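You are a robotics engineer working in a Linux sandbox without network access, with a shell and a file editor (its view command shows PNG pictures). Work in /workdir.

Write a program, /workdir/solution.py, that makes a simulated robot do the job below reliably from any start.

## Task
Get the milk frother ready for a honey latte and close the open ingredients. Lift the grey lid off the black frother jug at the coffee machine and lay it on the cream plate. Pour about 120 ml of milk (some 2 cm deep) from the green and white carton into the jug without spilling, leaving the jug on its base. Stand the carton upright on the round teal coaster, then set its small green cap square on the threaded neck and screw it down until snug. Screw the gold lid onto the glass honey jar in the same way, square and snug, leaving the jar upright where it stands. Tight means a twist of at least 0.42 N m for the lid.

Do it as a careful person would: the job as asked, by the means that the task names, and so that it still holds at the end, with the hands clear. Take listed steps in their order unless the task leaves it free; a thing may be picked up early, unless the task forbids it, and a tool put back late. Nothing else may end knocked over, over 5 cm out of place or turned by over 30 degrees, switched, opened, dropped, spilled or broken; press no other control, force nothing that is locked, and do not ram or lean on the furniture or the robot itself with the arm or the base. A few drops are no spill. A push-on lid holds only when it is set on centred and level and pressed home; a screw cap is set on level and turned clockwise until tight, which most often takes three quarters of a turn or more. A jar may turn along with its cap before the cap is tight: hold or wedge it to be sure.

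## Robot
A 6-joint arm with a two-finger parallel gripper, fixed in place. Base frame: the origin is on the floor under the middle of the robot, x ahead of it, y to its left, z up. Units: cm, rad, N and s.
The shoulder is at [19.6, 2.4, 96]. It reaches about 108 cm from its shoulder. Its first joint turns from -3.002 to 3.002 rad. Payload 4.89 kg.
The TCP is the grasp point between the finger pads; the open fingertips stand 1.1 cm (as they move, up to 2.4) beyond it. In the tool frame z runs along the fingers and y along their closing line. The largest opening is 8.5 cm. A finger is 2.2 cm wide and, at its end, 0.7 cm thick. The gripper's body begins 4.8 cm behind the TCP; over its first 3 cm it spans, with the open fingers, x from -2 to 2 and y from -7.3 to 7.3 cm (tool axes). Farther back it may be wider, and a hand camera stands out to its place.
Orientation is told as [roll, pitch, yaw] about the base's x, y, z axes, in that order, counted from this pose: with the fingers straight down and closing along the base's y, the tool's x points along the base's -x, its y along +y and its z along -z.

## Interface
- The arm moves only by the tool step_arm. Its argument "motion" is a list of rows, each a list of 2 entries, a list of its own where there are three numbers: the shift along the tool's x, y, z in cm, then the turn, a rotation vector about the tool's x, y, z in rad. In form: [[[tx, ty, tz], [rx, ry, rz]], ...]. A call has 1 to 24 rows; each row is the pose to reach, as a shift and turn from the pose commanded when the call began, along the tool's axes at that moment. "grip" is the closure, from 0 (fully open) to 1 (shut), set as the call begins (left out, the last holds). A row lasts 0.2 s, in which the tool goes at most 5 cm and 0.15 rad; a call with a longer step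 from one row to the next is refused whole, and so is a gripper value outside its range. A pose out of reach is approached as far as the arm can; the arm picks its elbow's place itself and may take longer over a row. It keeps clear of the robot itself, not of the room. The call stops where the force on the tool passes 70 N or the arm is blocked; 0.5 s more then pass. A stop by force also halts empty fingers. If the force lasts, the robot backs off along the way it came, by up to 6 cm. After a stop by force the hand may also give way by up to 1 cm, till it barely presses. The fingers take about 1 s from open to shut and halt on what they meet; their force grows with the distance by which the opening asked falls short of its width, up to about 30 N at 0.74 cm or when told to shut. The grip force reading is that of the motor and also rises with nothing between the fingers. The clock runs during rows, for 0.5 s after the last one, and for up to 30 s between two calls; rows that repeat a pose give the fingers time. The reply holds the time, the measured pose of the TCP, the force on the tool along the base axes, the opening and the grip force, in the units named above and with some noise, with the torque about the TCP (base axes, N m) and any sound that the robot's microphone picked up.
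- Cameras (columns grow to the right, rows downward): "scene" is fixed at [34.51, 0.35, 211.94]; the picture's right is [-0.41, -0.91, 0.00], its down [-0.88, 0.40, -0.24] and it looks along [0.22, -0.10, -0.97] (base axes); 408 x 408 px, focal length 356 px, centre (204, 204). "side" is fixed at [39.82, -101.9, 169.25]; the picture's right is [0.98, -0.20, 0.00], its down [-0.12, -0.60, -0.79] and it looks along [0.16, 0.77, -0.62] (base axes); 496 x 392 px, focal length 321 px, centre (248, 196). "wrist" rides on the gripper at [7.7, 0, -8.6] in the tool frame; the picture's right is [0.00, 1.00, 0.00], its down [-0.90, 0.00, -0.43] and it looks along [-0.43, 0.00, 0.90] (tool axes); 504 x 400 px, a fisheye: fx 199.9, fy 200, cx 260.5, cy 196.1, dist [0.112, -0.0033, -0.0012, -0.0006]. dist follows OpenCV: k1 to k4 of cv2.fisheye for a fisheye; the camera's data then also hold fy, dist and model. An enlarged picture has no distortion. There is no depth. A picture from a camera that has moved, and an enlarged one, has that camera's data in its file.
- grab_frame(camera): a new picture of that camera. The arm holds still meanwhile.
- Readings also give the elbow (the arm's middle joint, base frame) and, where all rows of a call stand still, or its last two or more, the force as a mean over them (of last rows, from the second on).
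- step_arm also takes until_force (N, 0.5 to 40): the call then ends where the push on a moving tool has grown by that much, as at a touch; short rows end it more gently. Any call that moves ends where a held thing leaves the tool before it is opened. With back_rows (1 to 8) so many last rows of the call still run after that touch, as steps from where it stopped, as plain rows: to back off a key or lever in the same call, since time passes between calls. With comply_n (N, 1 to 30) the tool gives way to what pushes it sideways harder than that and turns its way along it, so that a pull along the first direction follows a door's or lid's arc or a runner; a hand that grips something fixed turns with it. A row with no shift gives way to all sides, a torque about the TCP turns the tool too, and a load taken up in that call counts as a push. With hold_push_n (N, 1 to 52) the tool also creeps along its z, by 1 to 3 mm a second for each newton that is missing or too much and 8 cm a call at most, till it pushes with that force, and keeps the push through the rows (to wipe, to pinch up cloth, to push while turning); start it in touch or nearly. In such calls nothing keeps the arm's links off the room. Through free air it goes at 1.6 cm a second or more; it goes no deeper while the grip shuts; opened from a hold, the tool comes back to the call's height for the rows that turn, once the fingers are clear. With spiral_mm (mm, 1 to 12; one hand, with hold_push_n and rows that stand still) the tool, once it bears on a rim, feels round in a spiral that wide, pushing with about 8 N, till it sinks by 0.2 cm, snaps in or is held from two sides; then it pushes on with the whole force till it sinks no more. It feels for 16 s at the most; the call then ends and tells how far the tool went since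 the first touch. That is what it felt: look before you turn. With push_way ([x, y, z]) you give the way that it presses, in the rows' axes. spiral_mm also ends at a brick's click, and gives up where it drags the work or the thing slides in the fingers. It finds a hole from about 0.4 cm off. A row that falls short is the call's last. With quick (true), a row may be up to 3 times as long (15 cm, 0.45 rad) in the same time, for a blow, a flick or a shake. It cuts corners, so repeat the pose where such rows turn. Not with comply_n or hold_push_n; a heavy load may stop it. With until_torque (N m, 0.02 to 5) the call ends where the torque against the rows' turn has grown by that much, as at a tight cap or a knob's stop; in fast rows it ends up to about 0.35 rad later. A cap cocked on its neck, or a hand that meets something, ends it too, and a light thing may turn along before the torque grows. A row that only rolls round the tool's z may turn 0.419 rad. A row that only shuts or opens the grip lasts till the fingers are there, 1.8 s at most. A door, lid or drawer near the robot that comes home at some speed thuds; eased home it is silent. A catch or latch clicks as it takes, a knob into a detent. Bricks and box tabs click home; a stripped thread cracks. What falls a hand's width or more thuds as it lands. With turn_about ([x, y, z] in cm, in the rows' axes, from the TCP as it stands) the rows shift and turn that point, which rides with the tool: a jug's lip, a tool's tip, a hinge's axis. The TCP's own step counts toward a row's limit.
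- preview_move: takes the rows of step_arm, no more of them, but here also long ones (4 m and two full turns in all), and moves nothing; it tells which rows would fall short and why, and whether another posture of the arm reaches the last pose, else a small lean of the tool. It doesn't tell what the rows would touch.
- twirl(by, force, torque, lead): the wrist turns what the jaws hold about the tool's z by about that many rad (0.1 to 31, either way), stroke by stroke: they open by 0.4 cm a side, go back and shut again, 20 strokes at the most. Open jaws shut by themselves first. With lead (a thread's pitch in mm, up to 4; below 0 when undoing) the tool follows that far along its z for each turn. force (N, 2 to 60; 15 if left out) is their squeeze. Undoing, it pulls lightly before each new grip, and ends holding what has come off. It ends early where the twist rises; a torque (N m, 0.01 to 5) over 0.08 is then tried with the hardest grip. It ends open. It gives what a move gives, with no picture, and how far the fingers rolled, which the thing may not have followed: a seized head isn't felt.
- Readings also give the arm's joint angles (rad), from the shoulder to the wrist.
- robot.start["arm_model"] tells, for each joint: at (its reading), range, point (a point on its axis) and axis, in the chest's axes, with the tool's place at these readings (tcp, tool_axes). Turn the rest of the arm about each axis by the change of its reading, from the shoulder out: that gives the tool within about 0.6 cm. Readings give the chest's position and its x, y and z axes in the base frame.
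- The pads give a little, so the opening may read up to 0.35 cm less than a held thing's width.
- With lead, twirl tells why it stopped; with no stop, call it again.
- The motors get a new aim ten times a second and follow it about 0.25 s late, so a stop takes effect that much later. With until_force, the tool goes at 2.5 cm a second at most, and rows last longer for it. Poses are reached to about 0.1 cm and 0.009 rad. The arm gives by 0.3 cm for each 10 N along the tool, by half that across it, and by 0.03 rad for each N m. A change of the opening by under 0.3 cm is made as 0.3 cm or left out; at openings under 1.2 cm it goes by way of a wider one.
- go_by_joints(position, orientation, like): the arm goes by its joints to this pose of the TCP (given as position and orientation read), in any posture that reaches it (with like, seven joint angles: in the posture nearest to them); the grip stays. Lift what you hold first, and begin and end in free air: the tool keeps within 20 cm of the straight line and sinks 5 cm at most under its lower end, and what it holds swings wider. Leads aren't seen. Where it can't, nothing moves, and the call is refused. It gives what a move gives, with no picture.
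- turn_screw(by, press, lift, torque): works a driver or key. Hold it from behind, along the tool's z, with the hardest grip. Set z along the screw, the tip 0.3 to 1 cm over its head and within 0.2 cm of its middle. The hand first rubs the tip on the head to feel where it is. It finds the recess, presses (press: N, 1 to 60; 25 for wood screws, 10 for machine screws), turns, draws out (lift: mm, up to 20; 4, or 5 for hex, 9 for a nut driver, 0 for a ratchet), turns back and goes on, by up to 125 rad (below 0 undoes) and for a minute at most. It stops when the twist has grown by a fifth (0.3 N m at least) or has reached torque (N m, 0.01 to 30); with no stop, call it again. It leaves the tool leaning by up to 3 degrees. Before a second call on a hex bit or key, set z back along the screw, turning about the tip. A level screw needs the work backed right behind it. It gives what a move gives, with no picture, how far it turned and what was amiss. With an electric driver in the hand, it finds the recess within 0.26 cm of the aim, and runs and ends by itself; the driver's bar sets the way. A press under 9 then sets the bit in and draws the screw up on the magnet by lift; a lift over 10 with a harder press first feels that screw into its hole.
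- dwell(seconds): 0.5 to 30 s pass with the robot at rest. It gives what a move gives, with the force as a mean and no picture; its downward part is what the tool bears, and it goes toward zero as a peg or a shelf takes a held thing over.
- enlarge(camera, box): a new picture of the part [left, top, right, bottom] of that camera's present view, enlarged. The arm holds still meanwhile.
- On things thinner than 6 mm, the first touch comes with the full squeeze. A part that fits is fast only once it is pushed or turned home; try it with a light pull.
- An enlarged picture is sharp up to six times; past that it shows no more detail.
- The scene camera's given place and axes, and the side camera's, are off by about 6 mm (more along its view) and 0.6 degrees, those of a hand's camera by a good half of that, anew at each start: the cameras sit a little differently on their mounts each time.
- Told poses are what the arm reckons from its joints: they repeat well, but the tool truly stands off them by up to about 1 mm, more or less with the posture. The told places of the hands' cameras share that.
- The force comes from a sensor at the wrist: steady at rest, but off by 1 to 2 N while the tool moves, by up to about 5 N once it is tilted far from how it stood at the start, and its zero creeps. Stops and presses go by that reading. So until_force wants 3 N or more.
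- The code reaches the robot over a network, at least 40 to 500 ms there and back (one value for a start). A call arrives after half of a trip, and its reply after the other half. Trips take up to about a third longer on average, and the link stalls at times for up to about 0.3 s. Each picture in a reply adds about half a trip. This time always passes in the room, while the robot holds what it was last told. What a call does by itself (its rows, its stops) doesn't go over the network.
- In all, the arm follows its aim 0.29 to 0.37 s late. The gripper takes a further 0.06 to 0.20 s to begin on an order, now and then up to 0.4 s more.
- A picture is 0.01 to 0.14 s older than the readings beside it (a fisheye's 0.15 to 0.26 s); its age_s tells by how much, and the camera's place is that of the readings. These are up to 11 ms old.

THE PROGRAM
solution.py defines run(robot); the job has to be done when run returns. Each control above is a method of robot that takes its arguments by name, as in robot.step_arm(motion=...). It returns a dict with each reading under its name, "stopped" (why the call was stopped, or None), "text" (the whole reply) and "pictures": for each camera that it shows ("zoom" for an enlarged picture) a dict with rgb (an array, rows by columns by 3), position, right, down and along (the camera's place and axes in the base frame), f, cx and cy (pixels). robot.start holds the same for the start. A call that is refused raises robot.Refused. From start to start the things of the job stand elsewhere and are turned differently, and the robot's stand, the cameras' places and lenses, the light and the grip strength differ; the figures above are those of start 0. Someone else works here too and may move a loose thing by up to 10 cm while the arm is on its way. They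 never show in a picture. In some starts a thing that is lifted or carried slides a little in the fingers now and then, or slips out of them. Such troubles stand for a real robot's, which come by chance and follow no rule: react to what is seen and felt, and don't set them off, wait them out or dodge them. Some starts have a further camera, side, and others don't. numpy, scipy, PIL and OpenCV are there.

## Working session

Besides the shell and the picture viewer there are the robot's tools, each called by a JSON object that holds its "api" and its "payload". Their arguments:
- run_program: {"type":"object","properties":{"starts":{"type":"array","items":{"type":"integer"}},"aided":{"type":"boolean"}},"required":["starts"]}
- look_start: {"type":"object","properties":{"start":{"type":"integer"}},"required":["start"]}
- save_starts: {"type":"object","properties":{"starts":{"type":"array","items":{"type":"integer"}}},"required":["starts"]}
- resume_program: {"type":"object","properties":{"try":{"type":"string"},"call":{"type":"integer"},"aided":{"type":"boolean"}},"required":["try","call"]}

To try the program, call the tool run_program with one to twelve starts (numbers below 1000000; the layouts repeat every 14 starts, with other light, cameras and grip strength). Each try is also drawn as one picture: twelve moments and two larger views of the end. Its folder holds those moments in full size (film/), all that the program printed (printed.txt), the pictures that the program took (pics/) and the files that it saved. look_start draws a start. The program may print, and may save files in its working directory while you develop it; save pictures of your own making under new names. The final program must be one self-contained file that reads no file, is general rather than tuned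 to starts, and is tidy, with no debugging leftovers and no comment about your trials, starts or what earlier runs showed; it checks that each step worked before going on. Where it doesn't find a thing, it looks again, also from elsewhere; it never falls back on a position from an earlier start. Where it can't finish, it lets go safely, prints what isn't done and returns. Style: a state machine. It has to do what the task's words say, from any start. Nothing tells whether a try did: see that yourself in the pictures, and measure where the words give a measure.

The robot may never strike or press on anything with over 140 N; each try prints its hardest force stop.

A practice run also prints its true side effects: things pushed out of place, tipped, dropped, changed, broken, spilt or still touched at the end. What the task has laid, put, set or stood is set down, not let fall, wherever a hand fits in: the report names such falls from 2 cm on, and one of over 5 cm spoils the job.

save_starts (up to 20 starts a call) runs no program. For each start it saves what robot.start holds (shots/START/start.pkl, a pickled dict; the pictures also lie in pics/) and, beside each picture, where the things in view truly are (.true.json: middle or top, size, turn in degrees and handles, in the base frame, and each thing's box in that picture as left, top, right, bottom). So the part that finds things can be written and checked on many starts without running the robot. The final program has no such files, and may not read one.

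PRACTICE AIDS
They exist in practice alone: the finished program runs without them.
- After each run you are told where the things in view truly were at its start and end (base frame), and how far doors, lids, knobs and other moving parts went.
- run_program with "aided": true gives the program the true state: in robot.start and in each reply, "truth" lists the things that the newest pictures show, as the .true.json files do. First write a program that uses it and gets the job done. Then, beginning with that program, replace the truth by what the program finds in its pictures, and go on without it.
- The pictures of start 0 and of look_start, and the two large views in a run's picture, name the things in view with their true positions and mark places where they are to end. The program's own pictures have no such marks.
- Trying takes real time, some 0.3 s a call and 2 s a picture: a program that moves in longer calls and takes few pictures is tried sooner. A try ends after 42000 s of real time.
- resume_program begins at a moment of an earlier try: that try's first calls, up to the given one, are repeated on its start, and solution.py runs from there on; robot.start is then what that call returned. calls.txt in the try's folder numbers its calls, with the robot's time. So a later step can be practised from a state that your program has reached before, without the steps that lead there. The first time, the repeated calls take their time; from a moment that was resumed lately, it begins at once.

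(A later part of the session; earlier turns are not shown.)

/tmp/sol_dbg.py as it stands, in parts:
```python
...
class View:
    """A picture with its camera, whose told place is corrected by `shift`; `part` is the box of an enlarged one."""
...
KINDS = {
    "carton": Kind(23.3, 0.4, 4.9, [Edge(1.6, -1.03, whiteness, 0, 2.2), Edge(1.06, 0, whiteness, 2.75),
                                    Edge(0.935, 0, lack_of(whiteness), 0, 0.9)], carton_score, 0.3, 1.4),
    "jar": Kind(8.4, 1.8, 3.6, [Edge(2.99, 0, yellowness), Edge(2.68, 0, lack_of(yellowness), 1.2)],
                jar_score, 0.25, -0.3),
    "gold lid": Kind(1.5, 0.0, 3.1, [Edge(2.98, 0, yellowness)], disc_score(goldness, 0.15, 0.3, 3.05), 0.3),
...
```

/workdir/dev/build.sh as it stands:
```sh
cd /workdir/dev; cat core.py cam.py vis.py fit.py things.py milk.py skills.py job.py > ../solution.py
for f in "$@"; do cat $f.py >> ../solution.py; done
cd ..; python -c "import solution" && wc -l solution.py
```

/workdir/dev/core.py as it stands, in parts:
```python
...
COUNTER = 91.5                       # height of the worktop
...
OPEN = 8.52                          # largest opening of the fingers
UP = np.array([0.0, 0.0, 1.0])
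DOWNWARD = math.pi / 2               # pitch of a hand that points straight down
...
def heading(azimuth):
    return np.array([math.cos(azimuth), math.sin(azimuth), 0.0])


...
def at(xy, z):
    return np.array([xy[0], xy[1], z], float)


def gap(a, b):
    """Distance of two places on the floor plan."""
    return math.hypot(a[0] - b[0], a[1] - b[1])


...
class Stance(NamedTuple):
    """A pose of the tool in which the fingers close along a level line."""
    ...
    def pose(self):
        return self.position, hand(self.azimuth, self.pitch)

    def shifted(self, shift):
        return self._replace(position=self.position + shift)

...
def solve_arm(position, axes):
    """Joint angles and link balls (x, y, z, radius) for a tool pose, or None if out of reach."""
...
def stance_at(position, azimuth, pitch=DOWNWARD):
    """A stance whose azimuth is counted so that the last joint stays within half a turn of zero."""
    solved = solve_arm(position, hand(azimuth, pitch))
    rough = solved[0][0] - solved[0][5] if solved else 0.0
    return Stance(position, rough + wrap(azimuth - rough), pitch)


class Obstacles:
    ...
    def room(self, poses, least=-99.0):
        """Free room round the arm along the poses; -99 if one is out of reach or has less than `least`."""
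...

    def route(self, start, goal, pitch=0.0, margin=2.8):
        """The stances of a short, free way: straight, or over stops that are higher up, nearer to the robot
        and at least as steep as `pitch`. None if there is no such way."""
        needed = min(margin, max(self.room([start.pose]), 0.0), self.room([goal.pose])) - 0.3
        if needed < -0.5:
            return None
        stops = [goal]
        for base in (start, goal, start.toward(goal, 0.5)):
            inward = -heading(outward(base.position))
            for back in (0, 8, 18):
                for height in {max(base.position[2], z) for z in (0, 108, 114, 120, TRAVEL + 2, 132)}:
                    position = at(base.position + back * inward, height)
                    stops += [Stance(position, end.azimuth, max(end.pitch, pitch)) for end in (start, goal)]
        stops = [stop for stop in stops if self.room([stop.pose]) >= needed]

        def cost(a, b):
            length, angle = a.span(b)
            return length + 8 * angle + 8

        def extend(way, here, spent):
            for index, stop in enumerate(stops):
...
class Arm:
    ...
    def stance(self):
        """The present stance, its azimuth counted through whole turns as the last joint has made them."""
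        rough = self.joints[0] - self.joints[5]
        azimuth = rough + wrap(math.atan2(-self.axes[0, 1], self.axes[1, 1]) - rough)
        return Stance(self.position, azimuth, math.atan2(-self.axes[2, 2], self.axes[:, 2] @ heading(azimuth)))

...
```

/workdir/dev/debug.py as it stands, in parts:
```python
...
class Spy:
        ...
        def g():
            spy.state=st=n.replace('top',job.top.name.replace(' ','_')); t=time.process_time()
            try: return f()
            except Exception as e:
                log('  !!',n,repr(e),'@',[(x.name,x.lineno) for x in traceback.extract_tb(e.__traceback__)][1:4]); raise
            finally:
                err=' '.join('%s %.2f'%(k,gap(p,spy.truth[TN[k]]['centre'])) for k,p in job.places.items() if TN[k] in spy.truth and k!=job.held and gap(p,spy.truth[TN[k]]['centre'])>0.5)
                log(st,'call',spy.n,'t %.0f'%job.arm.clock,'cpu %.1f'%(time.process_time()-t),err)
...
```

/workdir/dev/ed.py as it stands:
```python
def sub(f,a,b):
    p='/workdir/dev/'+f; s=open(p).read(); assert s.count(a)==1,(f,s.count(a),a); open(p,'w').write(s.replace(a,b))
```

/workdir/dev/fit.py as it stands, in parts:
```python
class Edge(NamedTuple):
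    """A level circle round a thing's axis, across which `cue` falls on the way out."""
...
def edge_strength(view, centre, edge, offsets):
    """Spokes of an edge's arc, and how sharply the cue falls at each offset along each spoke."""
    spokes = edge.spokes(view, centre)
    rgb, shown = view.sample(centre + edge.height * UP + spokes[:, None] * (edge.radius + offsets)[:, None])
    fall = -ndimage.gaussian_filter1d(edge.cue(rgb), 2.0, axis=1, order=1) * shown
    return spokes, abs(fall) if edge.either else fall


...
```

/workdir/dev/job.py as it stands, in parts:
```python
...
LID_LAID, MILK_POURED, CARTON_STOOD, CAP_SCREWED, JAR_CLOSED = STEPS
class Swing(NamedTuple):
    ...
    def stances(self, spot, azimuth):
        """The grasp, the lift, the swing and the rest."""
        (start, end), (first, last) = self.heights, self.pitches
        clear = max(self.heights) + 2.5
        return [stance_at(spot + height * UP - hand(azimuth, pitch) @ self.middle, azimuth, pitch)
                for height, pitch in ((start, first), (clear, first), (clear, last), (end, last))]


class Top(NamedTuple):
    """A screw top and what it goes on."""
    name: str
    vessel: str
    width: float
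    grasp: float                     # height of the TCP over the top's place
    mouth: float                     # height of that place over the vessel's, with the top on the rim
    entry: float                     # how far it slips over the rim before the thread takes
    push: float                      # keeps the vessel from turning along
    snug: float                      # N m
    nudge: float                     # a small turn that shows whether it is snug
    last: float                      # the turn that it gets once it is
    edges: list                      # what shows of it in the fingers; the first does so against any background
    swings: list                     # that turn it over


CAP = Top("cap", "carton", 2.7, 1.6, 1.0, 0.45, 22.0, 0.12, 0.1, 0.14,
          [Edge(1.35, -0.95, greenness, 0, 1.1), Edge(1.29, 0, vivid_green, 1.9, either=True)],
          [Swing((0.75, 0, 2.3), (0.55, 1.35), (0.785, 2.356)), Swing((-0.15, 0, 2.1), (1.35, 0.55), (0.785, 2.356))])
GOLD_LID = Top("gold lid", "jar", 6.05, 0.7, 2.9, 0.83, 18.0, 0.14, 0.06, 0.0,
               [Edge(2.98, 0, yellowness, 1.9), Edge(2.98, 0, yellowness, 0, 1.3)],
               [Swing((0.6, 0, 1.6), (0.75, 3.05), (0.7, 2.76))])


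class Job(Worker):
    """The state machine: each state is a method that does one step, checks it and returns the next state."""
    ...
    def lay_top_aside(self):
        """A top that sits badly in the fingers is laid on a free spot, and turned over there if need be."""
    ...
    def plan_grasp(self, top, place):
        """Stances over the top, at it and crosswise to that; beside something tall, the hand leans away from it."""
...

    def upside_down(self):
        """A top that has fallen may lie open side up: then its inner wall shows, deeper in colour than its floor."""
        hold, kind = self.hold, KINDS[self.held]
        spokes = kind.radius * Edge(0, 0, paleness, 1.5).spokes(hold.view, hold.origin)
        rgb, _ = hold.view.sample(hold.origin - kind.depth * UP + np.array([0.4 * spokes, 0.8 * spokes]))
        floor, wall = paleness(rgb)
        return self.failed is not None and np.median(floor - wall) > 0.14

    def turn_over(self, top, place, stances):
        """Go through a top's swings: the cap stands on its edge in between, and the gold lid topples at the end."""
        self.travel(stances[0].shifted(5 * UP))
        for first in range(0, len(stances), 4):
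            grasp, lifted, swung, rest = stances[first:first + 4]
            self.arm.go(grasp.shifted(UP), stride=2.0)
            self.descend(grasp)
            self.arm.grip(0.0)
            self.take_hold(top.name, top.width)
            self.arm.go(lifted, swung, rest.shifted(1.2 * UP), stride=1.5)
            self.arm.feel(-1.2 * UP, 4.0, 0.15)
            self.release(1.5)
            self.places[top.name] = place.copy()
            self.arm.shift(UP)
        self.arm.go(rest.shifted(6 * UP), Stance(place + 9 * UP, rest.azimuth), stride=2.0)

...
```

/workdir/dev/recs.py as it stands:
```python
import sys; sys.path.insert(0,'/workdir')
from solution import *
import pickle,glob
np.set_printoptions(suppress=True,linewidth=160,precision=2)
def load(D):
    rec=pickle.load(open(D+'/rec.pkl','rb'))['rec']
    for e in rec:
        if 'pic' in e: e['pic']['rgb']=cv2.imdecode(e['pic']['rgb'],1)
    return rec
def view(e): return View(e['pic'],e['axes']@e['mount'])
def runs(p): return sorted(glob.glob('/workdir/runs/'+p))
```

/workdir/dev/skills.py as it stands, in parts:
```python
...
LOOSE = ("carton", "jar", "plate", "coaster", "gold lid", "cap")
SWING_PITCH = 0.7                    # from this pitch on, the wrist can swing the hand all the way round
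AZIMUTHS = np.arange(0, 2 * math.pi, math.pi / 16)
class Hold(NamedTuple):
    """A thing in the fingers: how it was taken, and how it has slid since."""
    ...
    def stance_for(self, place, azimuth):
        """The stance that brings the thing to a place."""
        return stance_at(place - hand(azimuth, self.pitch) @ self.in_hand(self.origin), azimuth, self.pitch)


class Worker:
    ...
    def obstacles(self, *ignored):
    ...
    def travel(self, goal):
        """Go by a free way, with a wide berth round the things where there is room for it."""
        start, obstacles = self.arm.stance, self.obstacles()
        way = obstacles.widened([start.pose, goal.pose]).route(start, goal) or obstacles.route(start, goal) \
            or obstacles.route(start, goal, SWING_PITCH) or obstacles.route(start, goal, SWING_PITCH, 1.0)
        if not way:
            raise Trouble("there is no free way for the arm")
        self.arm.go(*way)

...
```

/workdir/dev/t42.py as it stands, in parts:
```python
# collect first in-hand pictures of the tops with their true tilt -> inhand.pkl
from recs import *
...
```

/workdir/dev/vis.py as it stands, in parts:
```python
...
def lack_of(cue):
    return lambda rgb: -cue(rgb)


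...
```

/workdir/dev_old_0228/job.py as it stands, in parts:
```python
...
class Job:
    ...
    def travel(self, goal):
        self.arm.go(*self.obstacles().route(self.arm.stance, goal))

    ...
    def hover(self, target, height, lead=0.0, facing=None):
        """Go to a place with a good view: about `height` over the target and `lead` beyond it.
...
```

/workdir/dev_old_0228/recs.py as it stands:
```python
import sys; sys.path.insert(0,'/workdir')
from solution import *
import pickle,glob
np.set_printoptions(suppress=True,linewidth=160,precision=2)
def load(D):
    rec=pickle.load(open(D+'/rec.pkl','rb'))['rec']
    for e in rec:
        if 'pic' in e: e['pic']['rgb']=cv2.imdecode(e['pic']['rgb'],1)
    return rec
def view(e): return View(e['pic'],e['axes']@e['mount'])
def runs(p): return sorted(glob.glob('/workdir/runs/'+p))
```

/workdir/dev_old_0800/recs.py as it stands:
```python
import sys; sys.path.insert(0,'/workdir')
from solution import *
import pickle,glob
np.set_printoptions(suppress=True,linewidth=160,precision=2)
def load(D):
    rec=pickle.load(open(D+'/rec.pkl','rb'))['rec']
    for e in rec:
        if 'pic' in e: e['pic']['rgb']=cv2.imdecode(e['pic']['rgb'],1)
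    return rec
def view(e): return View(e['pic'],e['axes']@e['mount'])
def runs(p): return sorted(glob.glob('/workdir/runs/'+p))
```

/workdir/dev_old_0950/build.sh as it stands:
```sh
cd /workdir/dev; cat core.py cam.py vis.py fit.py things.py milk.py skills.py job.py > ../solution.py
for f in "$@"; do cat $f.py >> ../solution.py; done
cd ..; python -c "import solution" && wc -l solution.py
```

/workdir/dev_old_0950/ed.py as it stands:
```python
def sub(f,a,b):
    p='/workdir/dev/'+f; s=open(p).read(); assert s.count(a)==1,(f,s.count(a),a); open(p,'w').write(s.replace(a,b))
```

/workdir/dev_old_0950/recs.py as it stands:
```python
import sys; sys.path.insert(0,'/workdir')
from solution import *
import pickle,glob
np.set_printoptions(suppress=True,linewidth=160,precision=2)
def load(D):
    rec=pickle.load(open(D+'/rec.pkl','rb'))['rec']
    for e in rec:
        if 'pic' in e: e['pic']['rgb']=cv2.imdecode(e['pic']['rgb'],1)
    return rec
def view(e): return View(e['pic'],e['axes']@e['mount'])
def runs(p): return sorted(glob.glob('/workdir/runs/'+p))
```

View /workdir/dev/m.png

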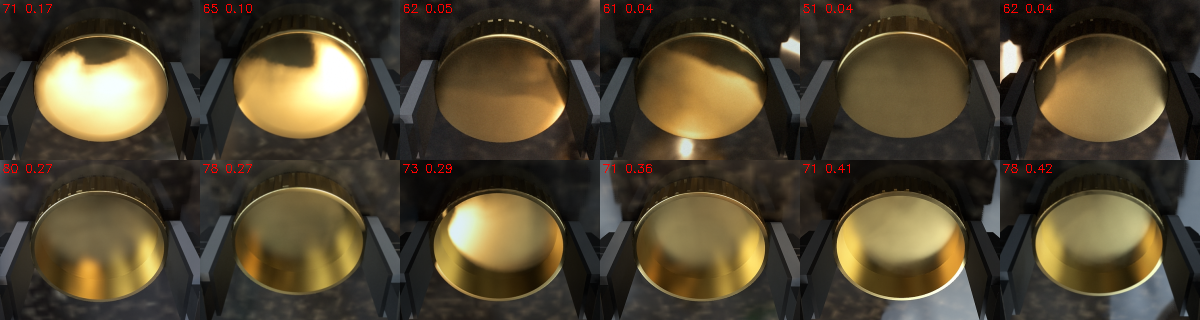

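```bash
cd /workdir/dev && python - <<'EOF'
from ed import sub
s=open('job.py').read()
i=s.index('    def upside_down(self):'); j=s.index('    def turn_over(')
open('job.py','w').write(s[:i]+'''    def upside_down(self):
        """A top that has fallen may lie open side up, which shows when it is taken from straight above."""
        _, strength = edge_strength(self.hold.view, self.hold.origin, self.top.inside, np.linspace(-0.18, 0.18, 15))
        return bool(self.failed) and abs(self.pitch - DOWNWARD) < 0.1 and np.median(strength.max(axis=1)) > 0.035

'''+s[j:])
sub('job.py','''    swings: list ''','''    inside: Edge                     # shows only where it lies open side up
    swings: list ''')
sub('job.py','''1.9, either=True)],
''','''1.9, either=True)],
          Edge(1.05, -1.0, paleness, 1.5),
''')
sub('job.py','''Edge(2.98, 0, yellowness, 0, 1.3)],
''','''Edge(2.98, 0, yellowness, 0, 1.3)],
               Edge(2.7, 0, lack_of(paleness), 1.0),
''')
EOF
sh build.sh debug drops; cat > t43.py <<'EOF'
from recs import *
O=pickle.load(open('inhand.pkl','rb'))
for top in (CAP,GOLD_LID):
    r={0:[],1:[]}
    for o in O:
        if o['name']!=top.name: continue
        p=dict(o['pic']); p['rgb']=cv2.imdecode(p['rgb'],1)
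        _,s=edge_strength(View(p,o['shift']),o['origin'],top.inside,np.linspace(-0.18,0.18,15)); r[int(o['tilt']>90)].append(100*np.median(s.max(axis=1)))
    print(top.name,len(r[0]),np.sort(r[0])[-4:],len(r[1]),np.sort(r[1])[:4])
EOF
python t43.py; cat > t46.py <<'EOF'
# planner check for tops that lie near the carton / jar: plan, way there, lay aside, way from there
from recs import *
L=pickle.load(open('layouts.pkl','rb')); rng=np.random.default_rng(int(sys.argv[1]))
import time
class A: pass
res=collections.Counter(); worst=0
for s,l in L.items():
    for top in (CAP,GOLD_LID):
      for k in range(int(sys.argv[2])):
        job=Job.__new__(Job); job.hold=None; job.failed=None; job.done={CAP_SCREWED} if top is GOLD_LID else set()
        job.places={'carton':at(l['coaster'],115.6),'jar':at(l['jar'],99.9),'plate':at(l['plate'],93.4),'coaster':at(l['coaster'],92.3),'jug':at(l['jug'],116.8),'jug lid':at(l['plate'],92.8),'gold lid':at(l['gold'],93)}
        d=rng.uniform(6,18)+(top is GOLD_LID); p=at(job.places[top.vessel],COUNTER+KINDS[top.name].depth)+d*heading(rng.uniform(0,6.3))
        if p[0]<l['jug'][0]-36 or p[1]>l['jug'][1]-10 or gap(p,l['plate'])<13: continue
        job.places[top.name]=p
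        a=job.arm=A(); a.opening=top.width+2.4
        def go(*st,**k): a.stance=st[-1]; a.position,a.axes=a.stance.pose
        a.go=go; go(stance_at(np.array([50.,-25,128]),0.0))
        step='hover'; t=time.process_time()
        try:
            job.hover(p,20.0); step='plan'
            above,grasp,cross=job.plan_grasp(top,p); step='travel'+('S' if grasp.pitch>2 else 'V')
            job.travel(above); go(cross); job.hold=Hold(top.name,top.width,cross,p,None); a.opening=top.width; go(cross.shifted(5*UP))
            job.upside_down=lambda:True; job.check_hold=lambda:None
            def set_down(place,az): st=job.hold.stance_for(place,az); job.hold=None; job.places[top.name]=place; a.opening=min(OPEN,top.width+3); go(st.shifted(-8*st.pose[1][:,2]))
            job.set_down=set_down
            def turn_over(top,place,stances): job.travel(stances[0].shifted(5*UP)); go(Stance(place+9*UP,stances[-1].azimuth))
            job.turn_over=turn_over; step='aside'+step[-1]; job.lay_top_aside(); step='again'
            job.hover(job.places[top.name],20.0); ab,g,_=job.plan_grasp(top,job.places[top.name]); job.travel(ab)
            res[top.name,'ok' if g.pitch<2 else 'still slanted']+=1
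        except Trouble as e:
            res[top.name,step]+=1; print(s,top.name,step,'d %.1f'%d,p[:2],str(e)[:20])
        worst=max(worst,time.process_time()-t)
print(dict(res),'cpu',round(worst,1))
EOF
python t46.py 0 6
```

```text
1712 solution.py
cap 95 [0.99 1.08 1.11 1.13] 18 [7.14 7.52 7.67 7.84]
gold lid 99 [1.53 1.65 1.76 1.77] 19 [6.22 6.25 6.29 6.45]
1 cap plan d 6.5 [ 49.76 -43.33] there is no room for
1 gold lid asideS d 7.3 [75.4  -8.22] there is no free way
0 cap plan d 7.0 [ 48.26 -62.64] there is no room for
0 cap travelS d 11.4 [ 48.12 -67.48] there is no free way
2 cap travelS d 12.4 [ 43.81 -67.6 ] there is no free way
2 gold lid plan d 18.1 [99.62 -6.74] there is no room for
2 gold lid plan d 18.8 [99.98 -8.1 ] there is no room for
4 cap plan d 7.8 [ 53.99 -54.51] there is no room for
4 cap travelS d 16.7 [ 53.83 -68.18] there is no free way
4 cap travelS d 15.6 [ 60.26 -60.3 ] there is no free way
4 gold lid plan d 15.6 [100.25 -13.53] there is no room for
6 cap asideS d 6.5 [ 40.86 -56.51] there is no free way
8 cap hover d 6.1 [ 46.54 -66.1 ] there is no free way
10 cap plan d 6.8 [ 41.03 -64.49] there is no room for
11 cap travelS d 14.9 [ 61.49 -55.95] there is no free way
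12 cap plan d 7.5 [ 43.88 -51.31] there is no room for
13 cap plan d 8.3 [ 49.29 -65.41] there is no room for
{('cap', 'ok'): 51, ('cap', 'plan'): 6, ('gold lid', 'ok'): 76, ('gold lid', 'asideS'): 1, ('cap', 'travelS'): 5, ('gold lid', 'plan'): 3, ('cap', 'asideS'): 1, ('cap', 'hover'): 1} cpu 3.6
```

```bash
cd /workdir/dev && python - <<'EOF'
from ed import sub
sub('core.py','''                    stops += [Stance(position, end.azimuth, max(end.pitch, pitch)) for end in (start, goal)]''',
'''                    stops += [Stance(position, end.azimuth, np.clip(end.pitch, *pitches)) for end in (start, goal)]''')
sub('core.py','''    def route(self, start, goal, pitch=0.0, margin=2.8):
        """The stances of a short, free way: straight, or over stops that are higher up, nearer to the robot
        and at least as steep as `pitch`. None if there is no such way."""''','''    def route(self, start, goal, pitches=(0.0, math.pi), margin=2.8):
        """The stances of a short, free way: straight, or over stops that are higher up, nearer to the robot
        and within these pitches. None if there is no such way."""''')
sub('skills.py','''SWING_PITCH = 0.7                    # from this pitch on, the wrist can swing the hand all the way round''','''STEEP = (0.7, DOWNWARD)              # at these pitches, the wrist can swing the hand all the way round''')
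sub('skills.py','''obstacles.route(start, goal, SWING_PITCH) or obstacles.route(start, goal, SWING_PITCH, 1.0)''','''obstacles.route(start, goal, STEEP) or obstacles.route(start, goal, STEEP, 1.0)''')
EOF
sh build.sh debug drops; python t46.py 0 6; grep -n SWING_PITCH *.py | head
```

```text
1712 solution.py
1 cap plan d 6.5 [ 49.76 -43.33] there is no room for
0 cap plan d 7.0 [ 48.26 -62.64] there is no room for
2 gold lid plan d 18.1 [99.62 -6.74] there is no room for
2 gold lid plan d 18.8 [99.98 -8.1 ] there is no room for
4 cap plan d 7.8 [ 53.99 -54.51] there is no room for
4 gold lid plan d 15.6 [100.25 -13.53] there is no room for
8 cap hover d 6.1 [ 46.54 -66.1 ] there is no free way
10 cap plan d 6.8 [ 41.03 -64.49] there is no room for
12 cap plan d 7.5 [ 43.88 -51.31] there is no room for
13 cap plan d 8.3 [ 49.29 -65.41] there is no room for
{('cap', 'ok'): 57, ('cap', 'plan'): 6, ('gold lid', 'ok'): 77, ('gold lid', 'plan'): 3, ('cap', 'hover'): 1} cpu 3.4
```

```bash
cd /workdir/dev && python - <<'EOF'
from recs import *
L=pickle.load(open('layouts.pkl','rb')); l=L[8]
class A: pass
job=Job.__new__(Job); job.hold=None
p=np.array([46.54,-66.1,92.5])
job.places={'carton':at(l['coaster'],115.6),'jar':at(l['jar'],99.9),'plate':at(l['plate'],93.4),'coaster':at(l['coaster'],92.3),'jug':at(l['jug'],116.8),'cap':p}
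a=job.arm=A(); a.opening=5.1; a.stance=stance_at(np.array([50.,-25,128]),0.0)
job.travel=lambda g: print(l['coaster'],g,job.obstacles().room([g.pose]),solve_arm(*g.pose)[0],[round(job.obstacles().room([g.shifted(h*UP).pose]),1) for h in range(0,20,2)])
job.hover(p,20.0)
EOF
```

```text
[45.6, -60.1] Stance(position=array([ 47.32, -70.02, 112.5 ]), azimuth=np.float64(-1.3744467859455334), pitch=1.5707963267948966) 3.7928304795002443 [-1.2   0.93  0.23  1.17  1.57  0.17] [3.8, -99.0, -99.0, -99.0, -99.0, -99.0, -99.0, -99.0, -99.0, -99.0]
```

{"api": "run_program", "payload": {"starts": [74,76,77,80,82,83,85,86,87,89], "aided": true}}

```text
start 74: the program ran to its end; ended at 505 s after 259 calls; force stops 0; side effects: jam/cap was dropped, not set down; milk/cap was dropped, not set down; picture: runs/035_start74/film.png
truly, at the start (base frame, cm): frother lid middle [72.0, 14.2, 118.0], turned 0.0 degrees; side plate middle [89.5, -40.9, 92.6], turned -176.0 degrees; milk carton middle [73.5, -9.4, 103.1], turned -4.0 degrees; frother jug middle [72.0, 14.2, 110.5], turned 0.0 degrees; coaster middle [46.3, -53.3, 91.9], turned 105.0 degrees; preserve jar middle [84.7, -15.1, 96.4], turned -86.0 degrees
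truly, at the end (base frame, cm): frother lid middle [72.0, 14.2, 118.0], turned 0.0 degrees; side plate middle [89.5, -40.9, 92.6], turned -176.0 degrees; milk carton middle [46.1, -53.6, 103.9], turned -58.0 degrees; frother jug middle [72.0, 14.2, 110.5], turned 0.0 degrees; coaster middle [46.3, -53.3, 91.9], turned 104.0 degrees; preserve jar middle [84.6, -15.2, 96.4], turned -90.0 degrees; lid middle [46.1, -53.6, 115.4], turned -65.0 degrees
truly, parts that move: coffee machine lid turns from 0 (shut) to 80 (open) degrees: -0 at the start, -0 to -0 on the way, -0 at the end; brew button slides from 0 (shut) to 2 (open) mm: -0 at the start, -0 to -0 on the way, -0 at the end; cup size dial turns from -50 (shut) to 50 (open) degrees: -0 at the start, -0 to -0 on the way, -0 at the end; pod drawer slides from 0 (shut) to 240 (open) mm: 0.1 at the start, 0.1 to 0.1 on the way, 0.1 at the end; coffee corner top drawer slides from 0 (shut) to 420 (open) mm: 0 at the start, 0 to 0 on the way, 0 at the end; frother button slides from 0 (shut) to 2 (open) mm: -0 at the start, -0 to -0 on the way, -0 at the end; dishwasher start button slides from 0 (shut) to 2 (open) mm: -0 at the start, -0 to -0 on the way, -0 at the end; dishwasher cancel button slides from 0 (shut) to 2 (open) mm: -0 at the start, -0 to -0 on the way, -0 at the end
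screw_top: the cap has left the fingers
screw_top: the gold lid has left the fingers
Done. The jug holds 120 ml, and the gold lid took 0.56 N m.
takeC screwC takeC layC_aside takeC screwC takeG screwG takeG screwG tightenG
S 34 carton 668 t 505

start 76: the program ran to its end; ended at 601 s after 399 calls; force stops 0; side effects: milk/cap on the floor; picture: runs/035_start76/film.png
truly, at the start (base frame, cm): frother lid middle [72.0, 19.2, 118.0], turned 0.0 degrees; side plate middle [75.0, -33.9, 92.6], turned 64.0 degrees; milk carton middle [49.7, -9.4, 103.1], turned 24.0 degrees; frother jug middle [72.0, 19.2, 110.5], turned 0.0 degrees; coaster middle [37.9, -50.7, 91.9], turned 177.0 degrees; preserve jar middle [73.0, -12.4, 96.4], turned 67.0 degrees
truly, at the end (base frame, cm): frother lid middle [72.0, 19.2, 118.0], turned 0.0 degrees; side plate middle [75.0, -33.9, 92.6], turned 64.0 degrees; milk carton middle [38.0, -50.5, 103.9], turned -57.0 degrees; frother jug middle [72.0, 19.2, 110.5], turned 0.0 degrees; coaster middle [37.9, -50.7, 91.9], turned 177.0 degrees; preserve jar middle [73.0, -12.4, 96.4], turned 67.0 degrees; lid middle [48.0, 0.0, 92.2], turned 0.0 degrees
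truly, parts that move: coffee machine lid turns from 0 (shut) to 80 (open) degrees: -0 at the start, -0 to -0 on the way, -0 at the end; brew button slides from 0 (shut) to 2 (open) mm: -0 at the start, -0 to -0 on the way, -0 at the end; cup size dial turns from -50 (shut) to 50 (open) degrees: -0 at the start, -0 to -0 on the way, -0 at the end; pod drawer slides from 0 (shut) to 240 (open) mm: 0.1 at the start, 0.1 to 0.1 on the way, 0.1 at the end; wash program dial turns from -90 (shut) to 45 (open) degrees: -90 at the start, -90 to -90 on the way, -90 at the end; frother button slides from 0 (shut) to 2 (open) mm: -0 at the start, -0 to -0 on the way, -0 at the end; coffee corner top drawer slides from 0 (shut) to 420 (open) mm: 0 at the start, 0 to 0 on the way, 0 at the end; dishwasher start button slides from 0 (shut) to 2 (open) mm: -0 at the start, -0 to -0 on the way, -0 at the end
screw_top: the cap has left the fingers
take_top: the cap can't be seen
take_top: the cap can't be seen
take_top: the cap can't be seen
take_top: the cap can't be seen
take_top: the cap can't be seen
take_top: the cap can't be seen
Not done: screw the cap onto the carton; screw the gold lid tight onto the jar. The jug holds 120 ml, and the gold lid took 0.00 N m.
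takeC screwC takeC takeC takeC takeC takeC takeC
S 25 carton 796 t 601

start 77: the program ran to its end; ended at 516 s after 283 calls; force stops 0; side effects: jam/cap was dropped, not set down; milk/cap was dropped, not set down; picture: runs/035_start77/film.png
truly, at the start (base frame, cm): frother lid middle [77.0, 24.2, 118.0], turned 0.0 degrees; side plate middle [89.9, -33.6, 92.6], turned 53.0 degrees; milk carton middle [46.3, -10.9, 103.1], turned -126.0 degrees; frother jug middle [77.0, 24.2, 110.5], turned 0.0 degrees; coaster middle [47.4, -41.3, 91.9], turned 168.0 degrees; preserve jar middle [62.9, -19.6, 96.4], turned -128.0 degrees; flower pitcher middle [57.9, 40.2, 164.8], turned -25.0 degrees
truly, at the end (base frame, cm): frother lid middle [77.0, 24.2, 118.0], turned 0.0 degrees; side plate middle [89.9, -33.6, 92.6], turned 53.0 degrees; milk carton middle [47.3, -41.1, 103.9], turned 132.0 degrees; frother jug middle [77.0, 24.2, 110.5], turned 0.0 degrees; coaster middle [47.4, -41.3, 91.9], turned 167.0 degrees; preserve jar middle [62.6, -19.8, 96.4], turned -152.0 degrees; lid middle [47.3, -41.1, 115.4], turned -44.0 degrees; lid middle [62.6, -19.8, 100.9], turned 81.0 degrees
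truly, parts that move: coffee machine lid turns from 0 (shut) to 80 (open) degrees: -0 at the start, -0 to -0 on the way, -0 at the end; cup size dial turns from -50 (shut) to 50 (open) degrees: -0 at the start, -0 to -0 on the way, -0 at the end; wash program dial turns from -90 (shut) to 45 (open) degrees: -90 at the start, -90 to -90 on the way, -90 at the end; dishwasher start button slides from 0 (shut) to 2 (open) mm: -0 at the start, -0 to -0 on the way, -0 at the end; dishwasher cancel button slides from 0 (shut) to 2 (open) mm: -0 at the start, -0 to -0 on the way, -0 at the end; coffee corner top drawer slides from 0 (shut) to 420 (open) mm: 0 at the start, 0 to 0 on the way, 0 at the end; pod drawer slides from 0 (shut) to 240 (open) mm: 0.1 at the start, 0.1 to 0.1 on the way, 0.1 at the end; frother button slides from 0 (shut) to 2 (open) mm: -0 at the start, -0 to -0 on the way, -0 at the end
screw_top: the cap has left the fingers
screw_top: the gold lid has left the fingers
Done. The jug holds 120 ml, and the gold lid took 0.56 N m.
takeC screwC takeC layC_aside takeC screwC takeG screwG takeG layG_aside takeG screwG tightenG
S 19 carton 639 t 516

start 80: the program ran to its end; ended at 477 s after 271 calls; force stops 0; side effects: jam/cap was dropped, not set down; milk/cap was dropped, not set down; picture: runs/035_start80/film.png
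truly, at the start (base frame, cm): frother lid middle [67.0, 19.2, 118.0], turned 0.0 degrees; side plate middle [69.3, -34.2, 92.6], turned 16.0 degrees; milk carton middle [38.5, -21.4, 103.1], turned 18.0 degrees; frother jug middle [67.0, 19.2, 110.5], turned 0.0 degrees; coaster middle [37.5, -58.7, 91.9], turned -6.0 degrees; preserve jar middle [79.0, -16.4, 96.4], turned 94.0 degrees
truly, at the end (base frame, cm): frother lid middle [67.0, 19.2, 118.0], turned 0.0 degrees; side plate middle [69.3, -34.2, 92.6], turned 16.0 degrees; milk carton middle [37.5, -58.7, 103.9], turned 19.0 degrees; frother jug middle [67.0, 19.2, 110.5], turned 0.0 degrees; coaster middle [37.5, -58.7, 91.9], turned -6.0 degrees; preserve jar middle [79.0, -16.5, 96.4], turned 84.0 degrees
truly, parts that move: coffee machine lid turns from 0 (shut) to 80 (open) degrees: -0 at the start, -0 to -0 on the way, -0 at the end; brew button slides from 0 (shut) to 2 (open) mm: -0 at the start, -0 to -0 on the way, -0 at the end; cup size dial turns from -50 (shut) to 50 (open) degrees: -0 at the start, -0 to -0 on the way, -0 at the end; wash program dial turns from -90 (shut) to 45 (open) degrees: -90 at the start, -90 to -90 on the way, -90 at the end; frother button slides from 0 (shut) to 2 (open) mm: -0 at the start, -0 to -0 on the way, -0 at the end; coffee corner top drawer slides from 0 (shut) to 420 (open) mm: 0 at the start, 0 to 0 on the way, 0 at the end; pod drawer slides from 0 (shut) to 240 (open) mm: 0.1 at the start, 0.1 to 0.1 on the way, 0.1 at the end
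screw_top: the cap has left the fingers
screw_top: the gold lid has left the fingers
Done. The jug holds 120 ml, and the gold lid took 0.57 N m.
takeC screwC takeC layC_aside takeC layC_aside takeC screwC takeG screwG takeG screwG tightenG
S 17 carton 691 t 476

start 82: the program ran to its end; ended at 716 s after 429 calls; force stops 0; side effects: none; picture: runs/035_start82/film.png
truly, at the start (base frame, cm): frother lid middle [67.0, 19.2, 118.0], turned 0.0 degrees; side plate middle [69.1, -47.2, 92.6], turned 14.0 degrees; milk carton middle [56.2, 3.9, 103.1], turned -34.0 degrees; frother jug middle [67.0, 19.2, 110.5], turned 0.0 degrees; coaster middle [37.0, -48.4, 91.9], turned -122.0 degrees; preserve jar middle [76.6, -9.7, 96.4], turned -156.0 degrees; coffee machine lid middle [68.1, 32.8, 128.4], turned to -0.0 degrees (shut 0.0, open 80.0)
truly, at the end (base frame, cm): frother lid middle [67.0, 19.2, 118.0], turned 0.0 degrees; side plate middle [69.1, -47.2, 92.6], turned 14.0 degrees; milk carton middle [37.0, -48.3, 103.9], turned -147.0 degrees; frother jug middle [67.0, 19.2, 110.5], turned 0.0 degrees; coaster middle [37.0, -48.4, 91.9], turned -122.0 degrees; preserve jar middle [76.6, -9.7, 96.4], turned -156.0 degrees; lid middle [43.0, 0.0, 92.2], turned 0.0 degrees
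truly, parts that move: coffee machine lid turns from 0 (shut) to 80 (open) degrees: -0 at the start, -0 to -0 on the way, -0 at the end; brew button slides from 0 (shut) to 2 (open) mm: -0 at the start, -0 to -0 on the way, -0 at the end; cup size dial turns from -50 (shut) to 50 (open) degrees: -0 at the start, -0 to -0 on the way, -0 at the end; pod drawer slides from 0 (shut) to 240 (open) mm: 0.1 at the start, 0.1 to 0.1 on the way, 0.1 at the end; wash program dial turns from -90 (shut) to 45 (open) degrees: -90 at the start, -90 to -90 on the way, -90 at the end; coffee corner top drawer slides from 0 (shut) to 420 (open) mm: 0 at the start, 0 to 0 on the way, 0 at the end; dishwasher cancel button slides from 0 (shut) to 2 (open) mm: -0 at the start, -0 to -0 on the way, -0 at the end
screw_top: the cap has left the fingers
take_top: the cap can't be seen
take_top: the cap can't be seen
take_top: the cap can't be seen
take_top: the cap can't be seen
take_top: the cap can't be seen
take_top: the cap can't be seen
Not done: screw the cap onto the carton; screw the gold lid tight onto the jar. The jug holds 120 ml, and the gold lid took 0.00 N m.
takeC screwC takeC takeC takeC takeC takeC takeC
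S 17 carton 685 t 716

start 83: the program ran to its end; ended at 461 s after 266 calls; force stops 0; side effects: milk/cap was dropped, not set down; jam/cap was dropped, not set down; picture: runs/035_start83/film.png
truly, at the start (base frame, cm): frother lid middle [72.0, 19.2, 118.0], turned 0.0 degrees; side plate middle [77.9, -44.8, 92.6], turned 44.0 degrees; milk carton middle [39.3, -31.3, 103.1], turned 3.0 degrees; frother jug middle [72.0, 19.2, 110.5], turned 0.0 degrees; coaster middle [43.8, -59.2, 91.9], turned -53.0 degrees; preserve jar middle [59.6, -7.8, 96.4], turned -144.0 degrees
truly, at the end (base frame, cm): frother lid middle [72.0, 19.2, 118.0], turned 0.0 degrees; side plate middle [77.9, -44.8, 92.6], turned 44.0 degrees; milk carton middle [43.6, -58.9, 103.9], turned 27.0 degrees; frother jug middle [72.0, 19.2, 110.5], turned 0.0 degrees; coaster middle [43.8, -59.2, 91.9], turned -53.0 degrees; preserve jar middle [59.4, -7.8, 96.4], turned -152.0 degrees; lid middle [59.4, -7.8, 100.9], turned -114.0 degrees
truly, parts that move: coffee machine lid turns from 0 (shut) to 80 (open) degrees: -0 at the start, -0 to -0 on the way, -0 at the end; brew button slides from 0 (shut) to 2 (open) mm: -0 at the start, -0 to -0 on the way, -0 at the end; cup size dial turns from -50 (shut) to 50 (open) degrees: -0 at the start, -0 to -0 on the way, -0 at the end; pod drawer slides from 0 (shut) to 240 (open) mm: 0.1 at the start, 0.1 to 0.1 on the way, 0.1 at the end; wash program dial turns from -90 (shut) to 45 (open) degrees: -90 at the start, -90 to -90 on the way, -90 at the end; dishwasher cancel button slides from 0 (shut) to 2 (open) mm: -0 at the start, -0 to -0 on the way, -0 at the end; dishwasher start button slides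 from 0 (shut) to 2 (open) mm: -0 at the start, -0 to -0 on the way, -0 at the end; coffee corner top drawer slides from 0 (shut) to 420 (open) mm: 0 at the start, 0 to 0 on the way, 0 at the end
screw_top: the cap has left the fingers
screw_top: the gold lid has left the fingers
Done. The jug holds 120 ml, and the gold lid took 0.53 N m.
takeC screwC takeC layC_aside takeC screwC takeG screwG takeG layG_aside takeG screwG tightenG
S 23 carton 738 t 461

start 85: the program ran to its end; ended at 456 s after 274 calls; force stops 0; side effects: jam/cap was dropped, not set down; milk/cap was dropped, not set down; picture: runs/035_start85/film.png
truly, at the start (base frame, cm): frother lid middle [72.0, 19.2, 118.0], turned 0.0 degrees; side plate middle [88.0, -35.2, 92.6], turned 109.0 degrees; milk carton middle [51.4, -15.5, 103.1], turned 113.0 degrees; frother jug middle [72.0, 19.2, 110.5], turned 0.0 degrees; coaster middle [43.3, -44.0, 91.9], turned 111.0 degrees; preserve jar middle [70.2, -13.4, 96.4], turned -123.0 degrees
truly, at the end (base frame, cm): frother lid middle [72.0, 19.2, 118.0], turned 0.0 degrees; side plate middle [88.0, -35.2, 92.6], turned 109.0 degrees; milk carton middle [43.1, -43.7, 103.9], turned 34.0 degrees; frother jug middle [72.0, 19.2, 110.5], turned 0.0 degrees; coaster middle [43.3, -44.0, 91.9], turned 110.0 degrees; preserve jar middle [70.0, -13.5, 96.4], turned -130.0 degrees; lid middle [43.1, -43.7, 115.4], turned 30.0 degrees; lid middle [70.0, -13.5, 100.9], turned 175.0 degrees
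truly, parts that move: coffee machine lid turns from 0 (shut) to 80 (open) degrees: -0 at the start, -0 to -0 on the way, -0 at the end; brew button slides from 0 (shut) to 2 (open) mm: -0 at the start, -0 to -0 on the way, -0 at the end; cup size dial turns from -50 (shut) to 50 (open) degrees: -0 at the start, -0 to -0 on the way, -0 at the end; frother button slides from 0 (shut) to 2 (open) mm: -0 at the start, -0 to -0 on the way, -0 at the end; dishwasher start button slides from 0 (shut) to 2 (open) mm: -0 at the start, -0 to -0 on the way, -0 at the end; wash program dial turns from -90 (shut) to 45 (open) degrees: -90 at the start, -90 to -90 on the way, -90 at the end; coffee corner top drawer slides from 0 (shut) to 420 (open) mm: 0 at the start, 0 to 0 on the way, 0 at the end; pod drawer slides from 0 (shut) to 240 (open) mm: 0.1 at the start, 0.1 to 0.1 on the way, 0.1 at the end
screw_top: the cap has left the fingers
screw_top: the gold lid has left the fingers
Done. The jug holds 120 ml, and the gold lid took 0.52 N m.
takeC screwC takeC screwC takeG screwG takeG layG_aside takeG layG_aside takeG screwG tightenG
S 31 carton 661 t 456

start 86: the program ran to its end; ended at 622 s after 388 calls; force stops 0; side effects: none; picture: runs/035_start86/film.png
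truly, at the start (base frame, cm): frother lid middle [67.0, 19.2, 118.0], turned 0.0 degrees; side plate middle [71.5, -45.6, 92.6], turned 20.0 degrees; milk carton middle [57.6, -25.4, 103.1], turned -173.0 degrees; frother jug middle [67.0, 19.2, 110.5], turned 0.0 degrees; coaster middle [40.9, -55.6, 91.9], turned 88.0 degrees; preserve jar middle [81.8, -3.4, 96.4], turned -148.0 degrees
truly, at the end (base frame, cm): frother lid middle [67.0, 19.2, 118.0], turned 0.0 degrees; side plate middle [71.5, -45.6, 92.6], turned 20.0 degrees; milk carton middle [40.8, -55.6, 103.9], turned 121.0 degrees; frother jug middle [67.0, 19.2, 110.5], turned 0.0 degrees; coaster middle [40.9, -55.6, 91.9], turned 88.0 degrees; preserve jar middle [81.8, -3.4, 96.4], turned -148.0 degrees; lid middle [43.0, 0.0, 92.2], turned 0.0 degrees
truly, parts that move: coffee machine lid turns from 0 (shut) to 80 (open) degrees: -0 at the start, -0 to -0 on the way, -0 at the end; brew button slides from 0 (shut) to 2 (open) mm: -0 at the start, -0 to -0 on the way, -0 at the end; cup size dial turns from -50 (shut) to 50 (open) degrees: -0 at the start, -0 to -0 on the way, -0 at the end; frother button slides from 0 (shut) to 2 (open) mm: -0 at the start, -0 to -0 on the way, -0 at the end; wash program dial turns from -90 (shut) to 45 (open) degrees: -90 at the start, -90 to -90 on the way, -90 at the end
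screw_top: the cap has left the fingers
take_top: the cap can't be seen
take_top: the cap can't be seen
take_top: the cap can't be seen
take_top: the cap can't be seen
take_top: the cap can't be seen
take_top: the cap can't be seen
Not done: screw the cap onto the carton; screw the gold lid tight onto the jar. The jug holds 120 ml, and the gold lid took 0.00 N m.
takeC screwC takeC takeC takeC takeC takeC takeC
S 20 carton 601 t 622

start 87: the program ran to its end; ended at 491 s after 289 calls; force stops 0; side effects: jam/cap was dropped, not set down; milk/cap was dropped, not set down; picture: runs/035_start87/film.png
truly, at the start (base frame, cm): frother lid middle [72.0, 24.2, 118.0], turned 0.0 degrees; side plate middle [80.3, -29.2, 92.6], turned -160.0 degrees; milk carton middle [43.2, -9.0, 103.1], turned -120.0 degrees; frother jug middle [72.0, 24.2, 110.5], turned 0.0 degrees; coaster middle [49.1, -39.4, 91.9], turned 167.0 degrees; preserve jar middle [65.2, -8.7, 96.4], turned 15.0 degrees; flower pitcher middle [52.9, 40.2, 164.8], turned -25.0 degrees
truly, at the end (base frame, cm): frother lid middle [72.0, 24.2, 118.0], turned 0.0 degrees; side plate middle [80.3, -29.2, 92.6], turned -160.0 degrees; milk carton middle [49.2, -39.5, 103.9], turned 134.0 degrees; frother jug middle [72.0, 24.2, 110.5], turned 0.0 degrees; coaster middle [49.1, -39.4, 91.9], turned 167.0 degrees; preserve jar middle [65.1, -8.9, 96.4], turned 8.0 degrees; lid middle [49.2, -39.5, 115.4], turned 139.0 degrees; lid middle [65.1, -8.9, 100.9], turned -137.0 degrees
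truly, parts that move: frother button slides from 0 (shut) to 2 (open) mm: -0 at the start, -0 to -0 on the way, -0 at the end; coffee machine lid turns from 0 (shut) to 80 (open) degrees: -0 at the start, -0 to -0 on the way, -0 at the end; brew button slides from 0 (shut) to 2 (open) mm: -0 at the start, -0 to -0 on the way, -0 at the end; cup size dial turns from -50 (shut) to 50 (open) degrees: -0 at the start, -0 to -0 on the way, -0 at the end; wash program dial turns from -90 (shut) to 45 (open) degrees: -90 at the start, -90 to -90 on the way, -90 at the end; dishwasher start button slides from 0 (shut) to 2 (open) mm: -0 at the start, -0 to -0 on the way, -0 at the end; dishwasher cancel button slides from 0 (shut) to 2 (open) mm: -0 at the start, -0 to -0 on the way, -0 at the end; pod drawer slides from 0 (shut) to 240 (open) mm: 0.1 at the start, 0.1 to 0.1 on the way, 0.1 at the end
screw_top: the cap has left the fingers
screw_top: the gold lid has left the fingers
Done. The jug holds 120 ml, and the gold lid took 0.53 N m.
takeC screwC takeC layC_aside takeC screwC takeG screwG takeG layG_aside takeG screwG tightenG
S 29 carton 630 t 490

start 89: the program ran to its end; ended at 595 s after 412 calls; force stops 0; side effects: milk/cap on the floor; picture: runs/035_start89/film.png
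truly, at the start (base frame, cm): frother lid middle [77.0, 24.2, 118.0], turned 0.0 degrees; side plate middle [82.7, -41.9, 92.6], turned -126.0 degrees; milk carton middle [65.5, -21.8, 103.1], turned -19.0 degrees; frother jug middle [77.0, 24.2, 110.5], turned 0.0 degrees; coaster middle [43.3, -61.4, 91.9], turned -6.0 degrees; preserve jar middle [65.6, 1.9, 96.4], turned 131.0 degrees
truly, at the end (base frame, cm): frother lid middle [77.0, 24.2, 118.0], turned 0.0 degrees; side plate middle [82.7, -41.9, 92.6], turned -126.0 degrees; milk carton middle [43.2, -61.4, 103.9], turned -59.0 degrees; frother jug middle [77.0, 24.2, 110.5], turned 0.0 degrees; coaster middle [43.3, -61.4, 91.9], turned -6.0 degrees; preserve jar middle [65.6, 1.9, 96.4], turned 131.0 degrees; lid middle [53.0, 5.0, 92.2], turned 0.0 degrees
truly, parts that move: coffee machine lid turns from 0 (shut) to 80 (open) degrees: -0 at the start, -0 to -0 on the way, -0 at the end; cup size dial turns from -50 (shut) to 50 (open) degrees: -0 at the start, -0 to -0 on the way, -0 at the end; dishwasher cancel button slides from 0 (shut) to 2 (open) mm: -0 at the start, -0 to -0 on the way, -0 at the end; wash program dial turns from -90 (shut) to 45 (open) degrees: -90 at the start, -90 to -90 on the way, -90 at the end; brew button slides from 0 (shut) to 2 (open) mm: -0 at the start, -0 to -0 on the way, -0 at the end
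screw_top: the cap has left the fingers
take_top: the cap can't be seen
take_top: the cap can't be seen
take_top: the cap can't be seen
take_top: the cap can't be seen
take_top: the cap can't be seen
take_top: the cap can't be seen
Not done: screw the cap onto the carton; screw the gold lid tight onto the jar. The jug holds 120 ml, and the gold lid took 0.00 N m.
takeC screwC takeC takeC takeC takeC takeC takeC
S 23 carton 652 t 595
```

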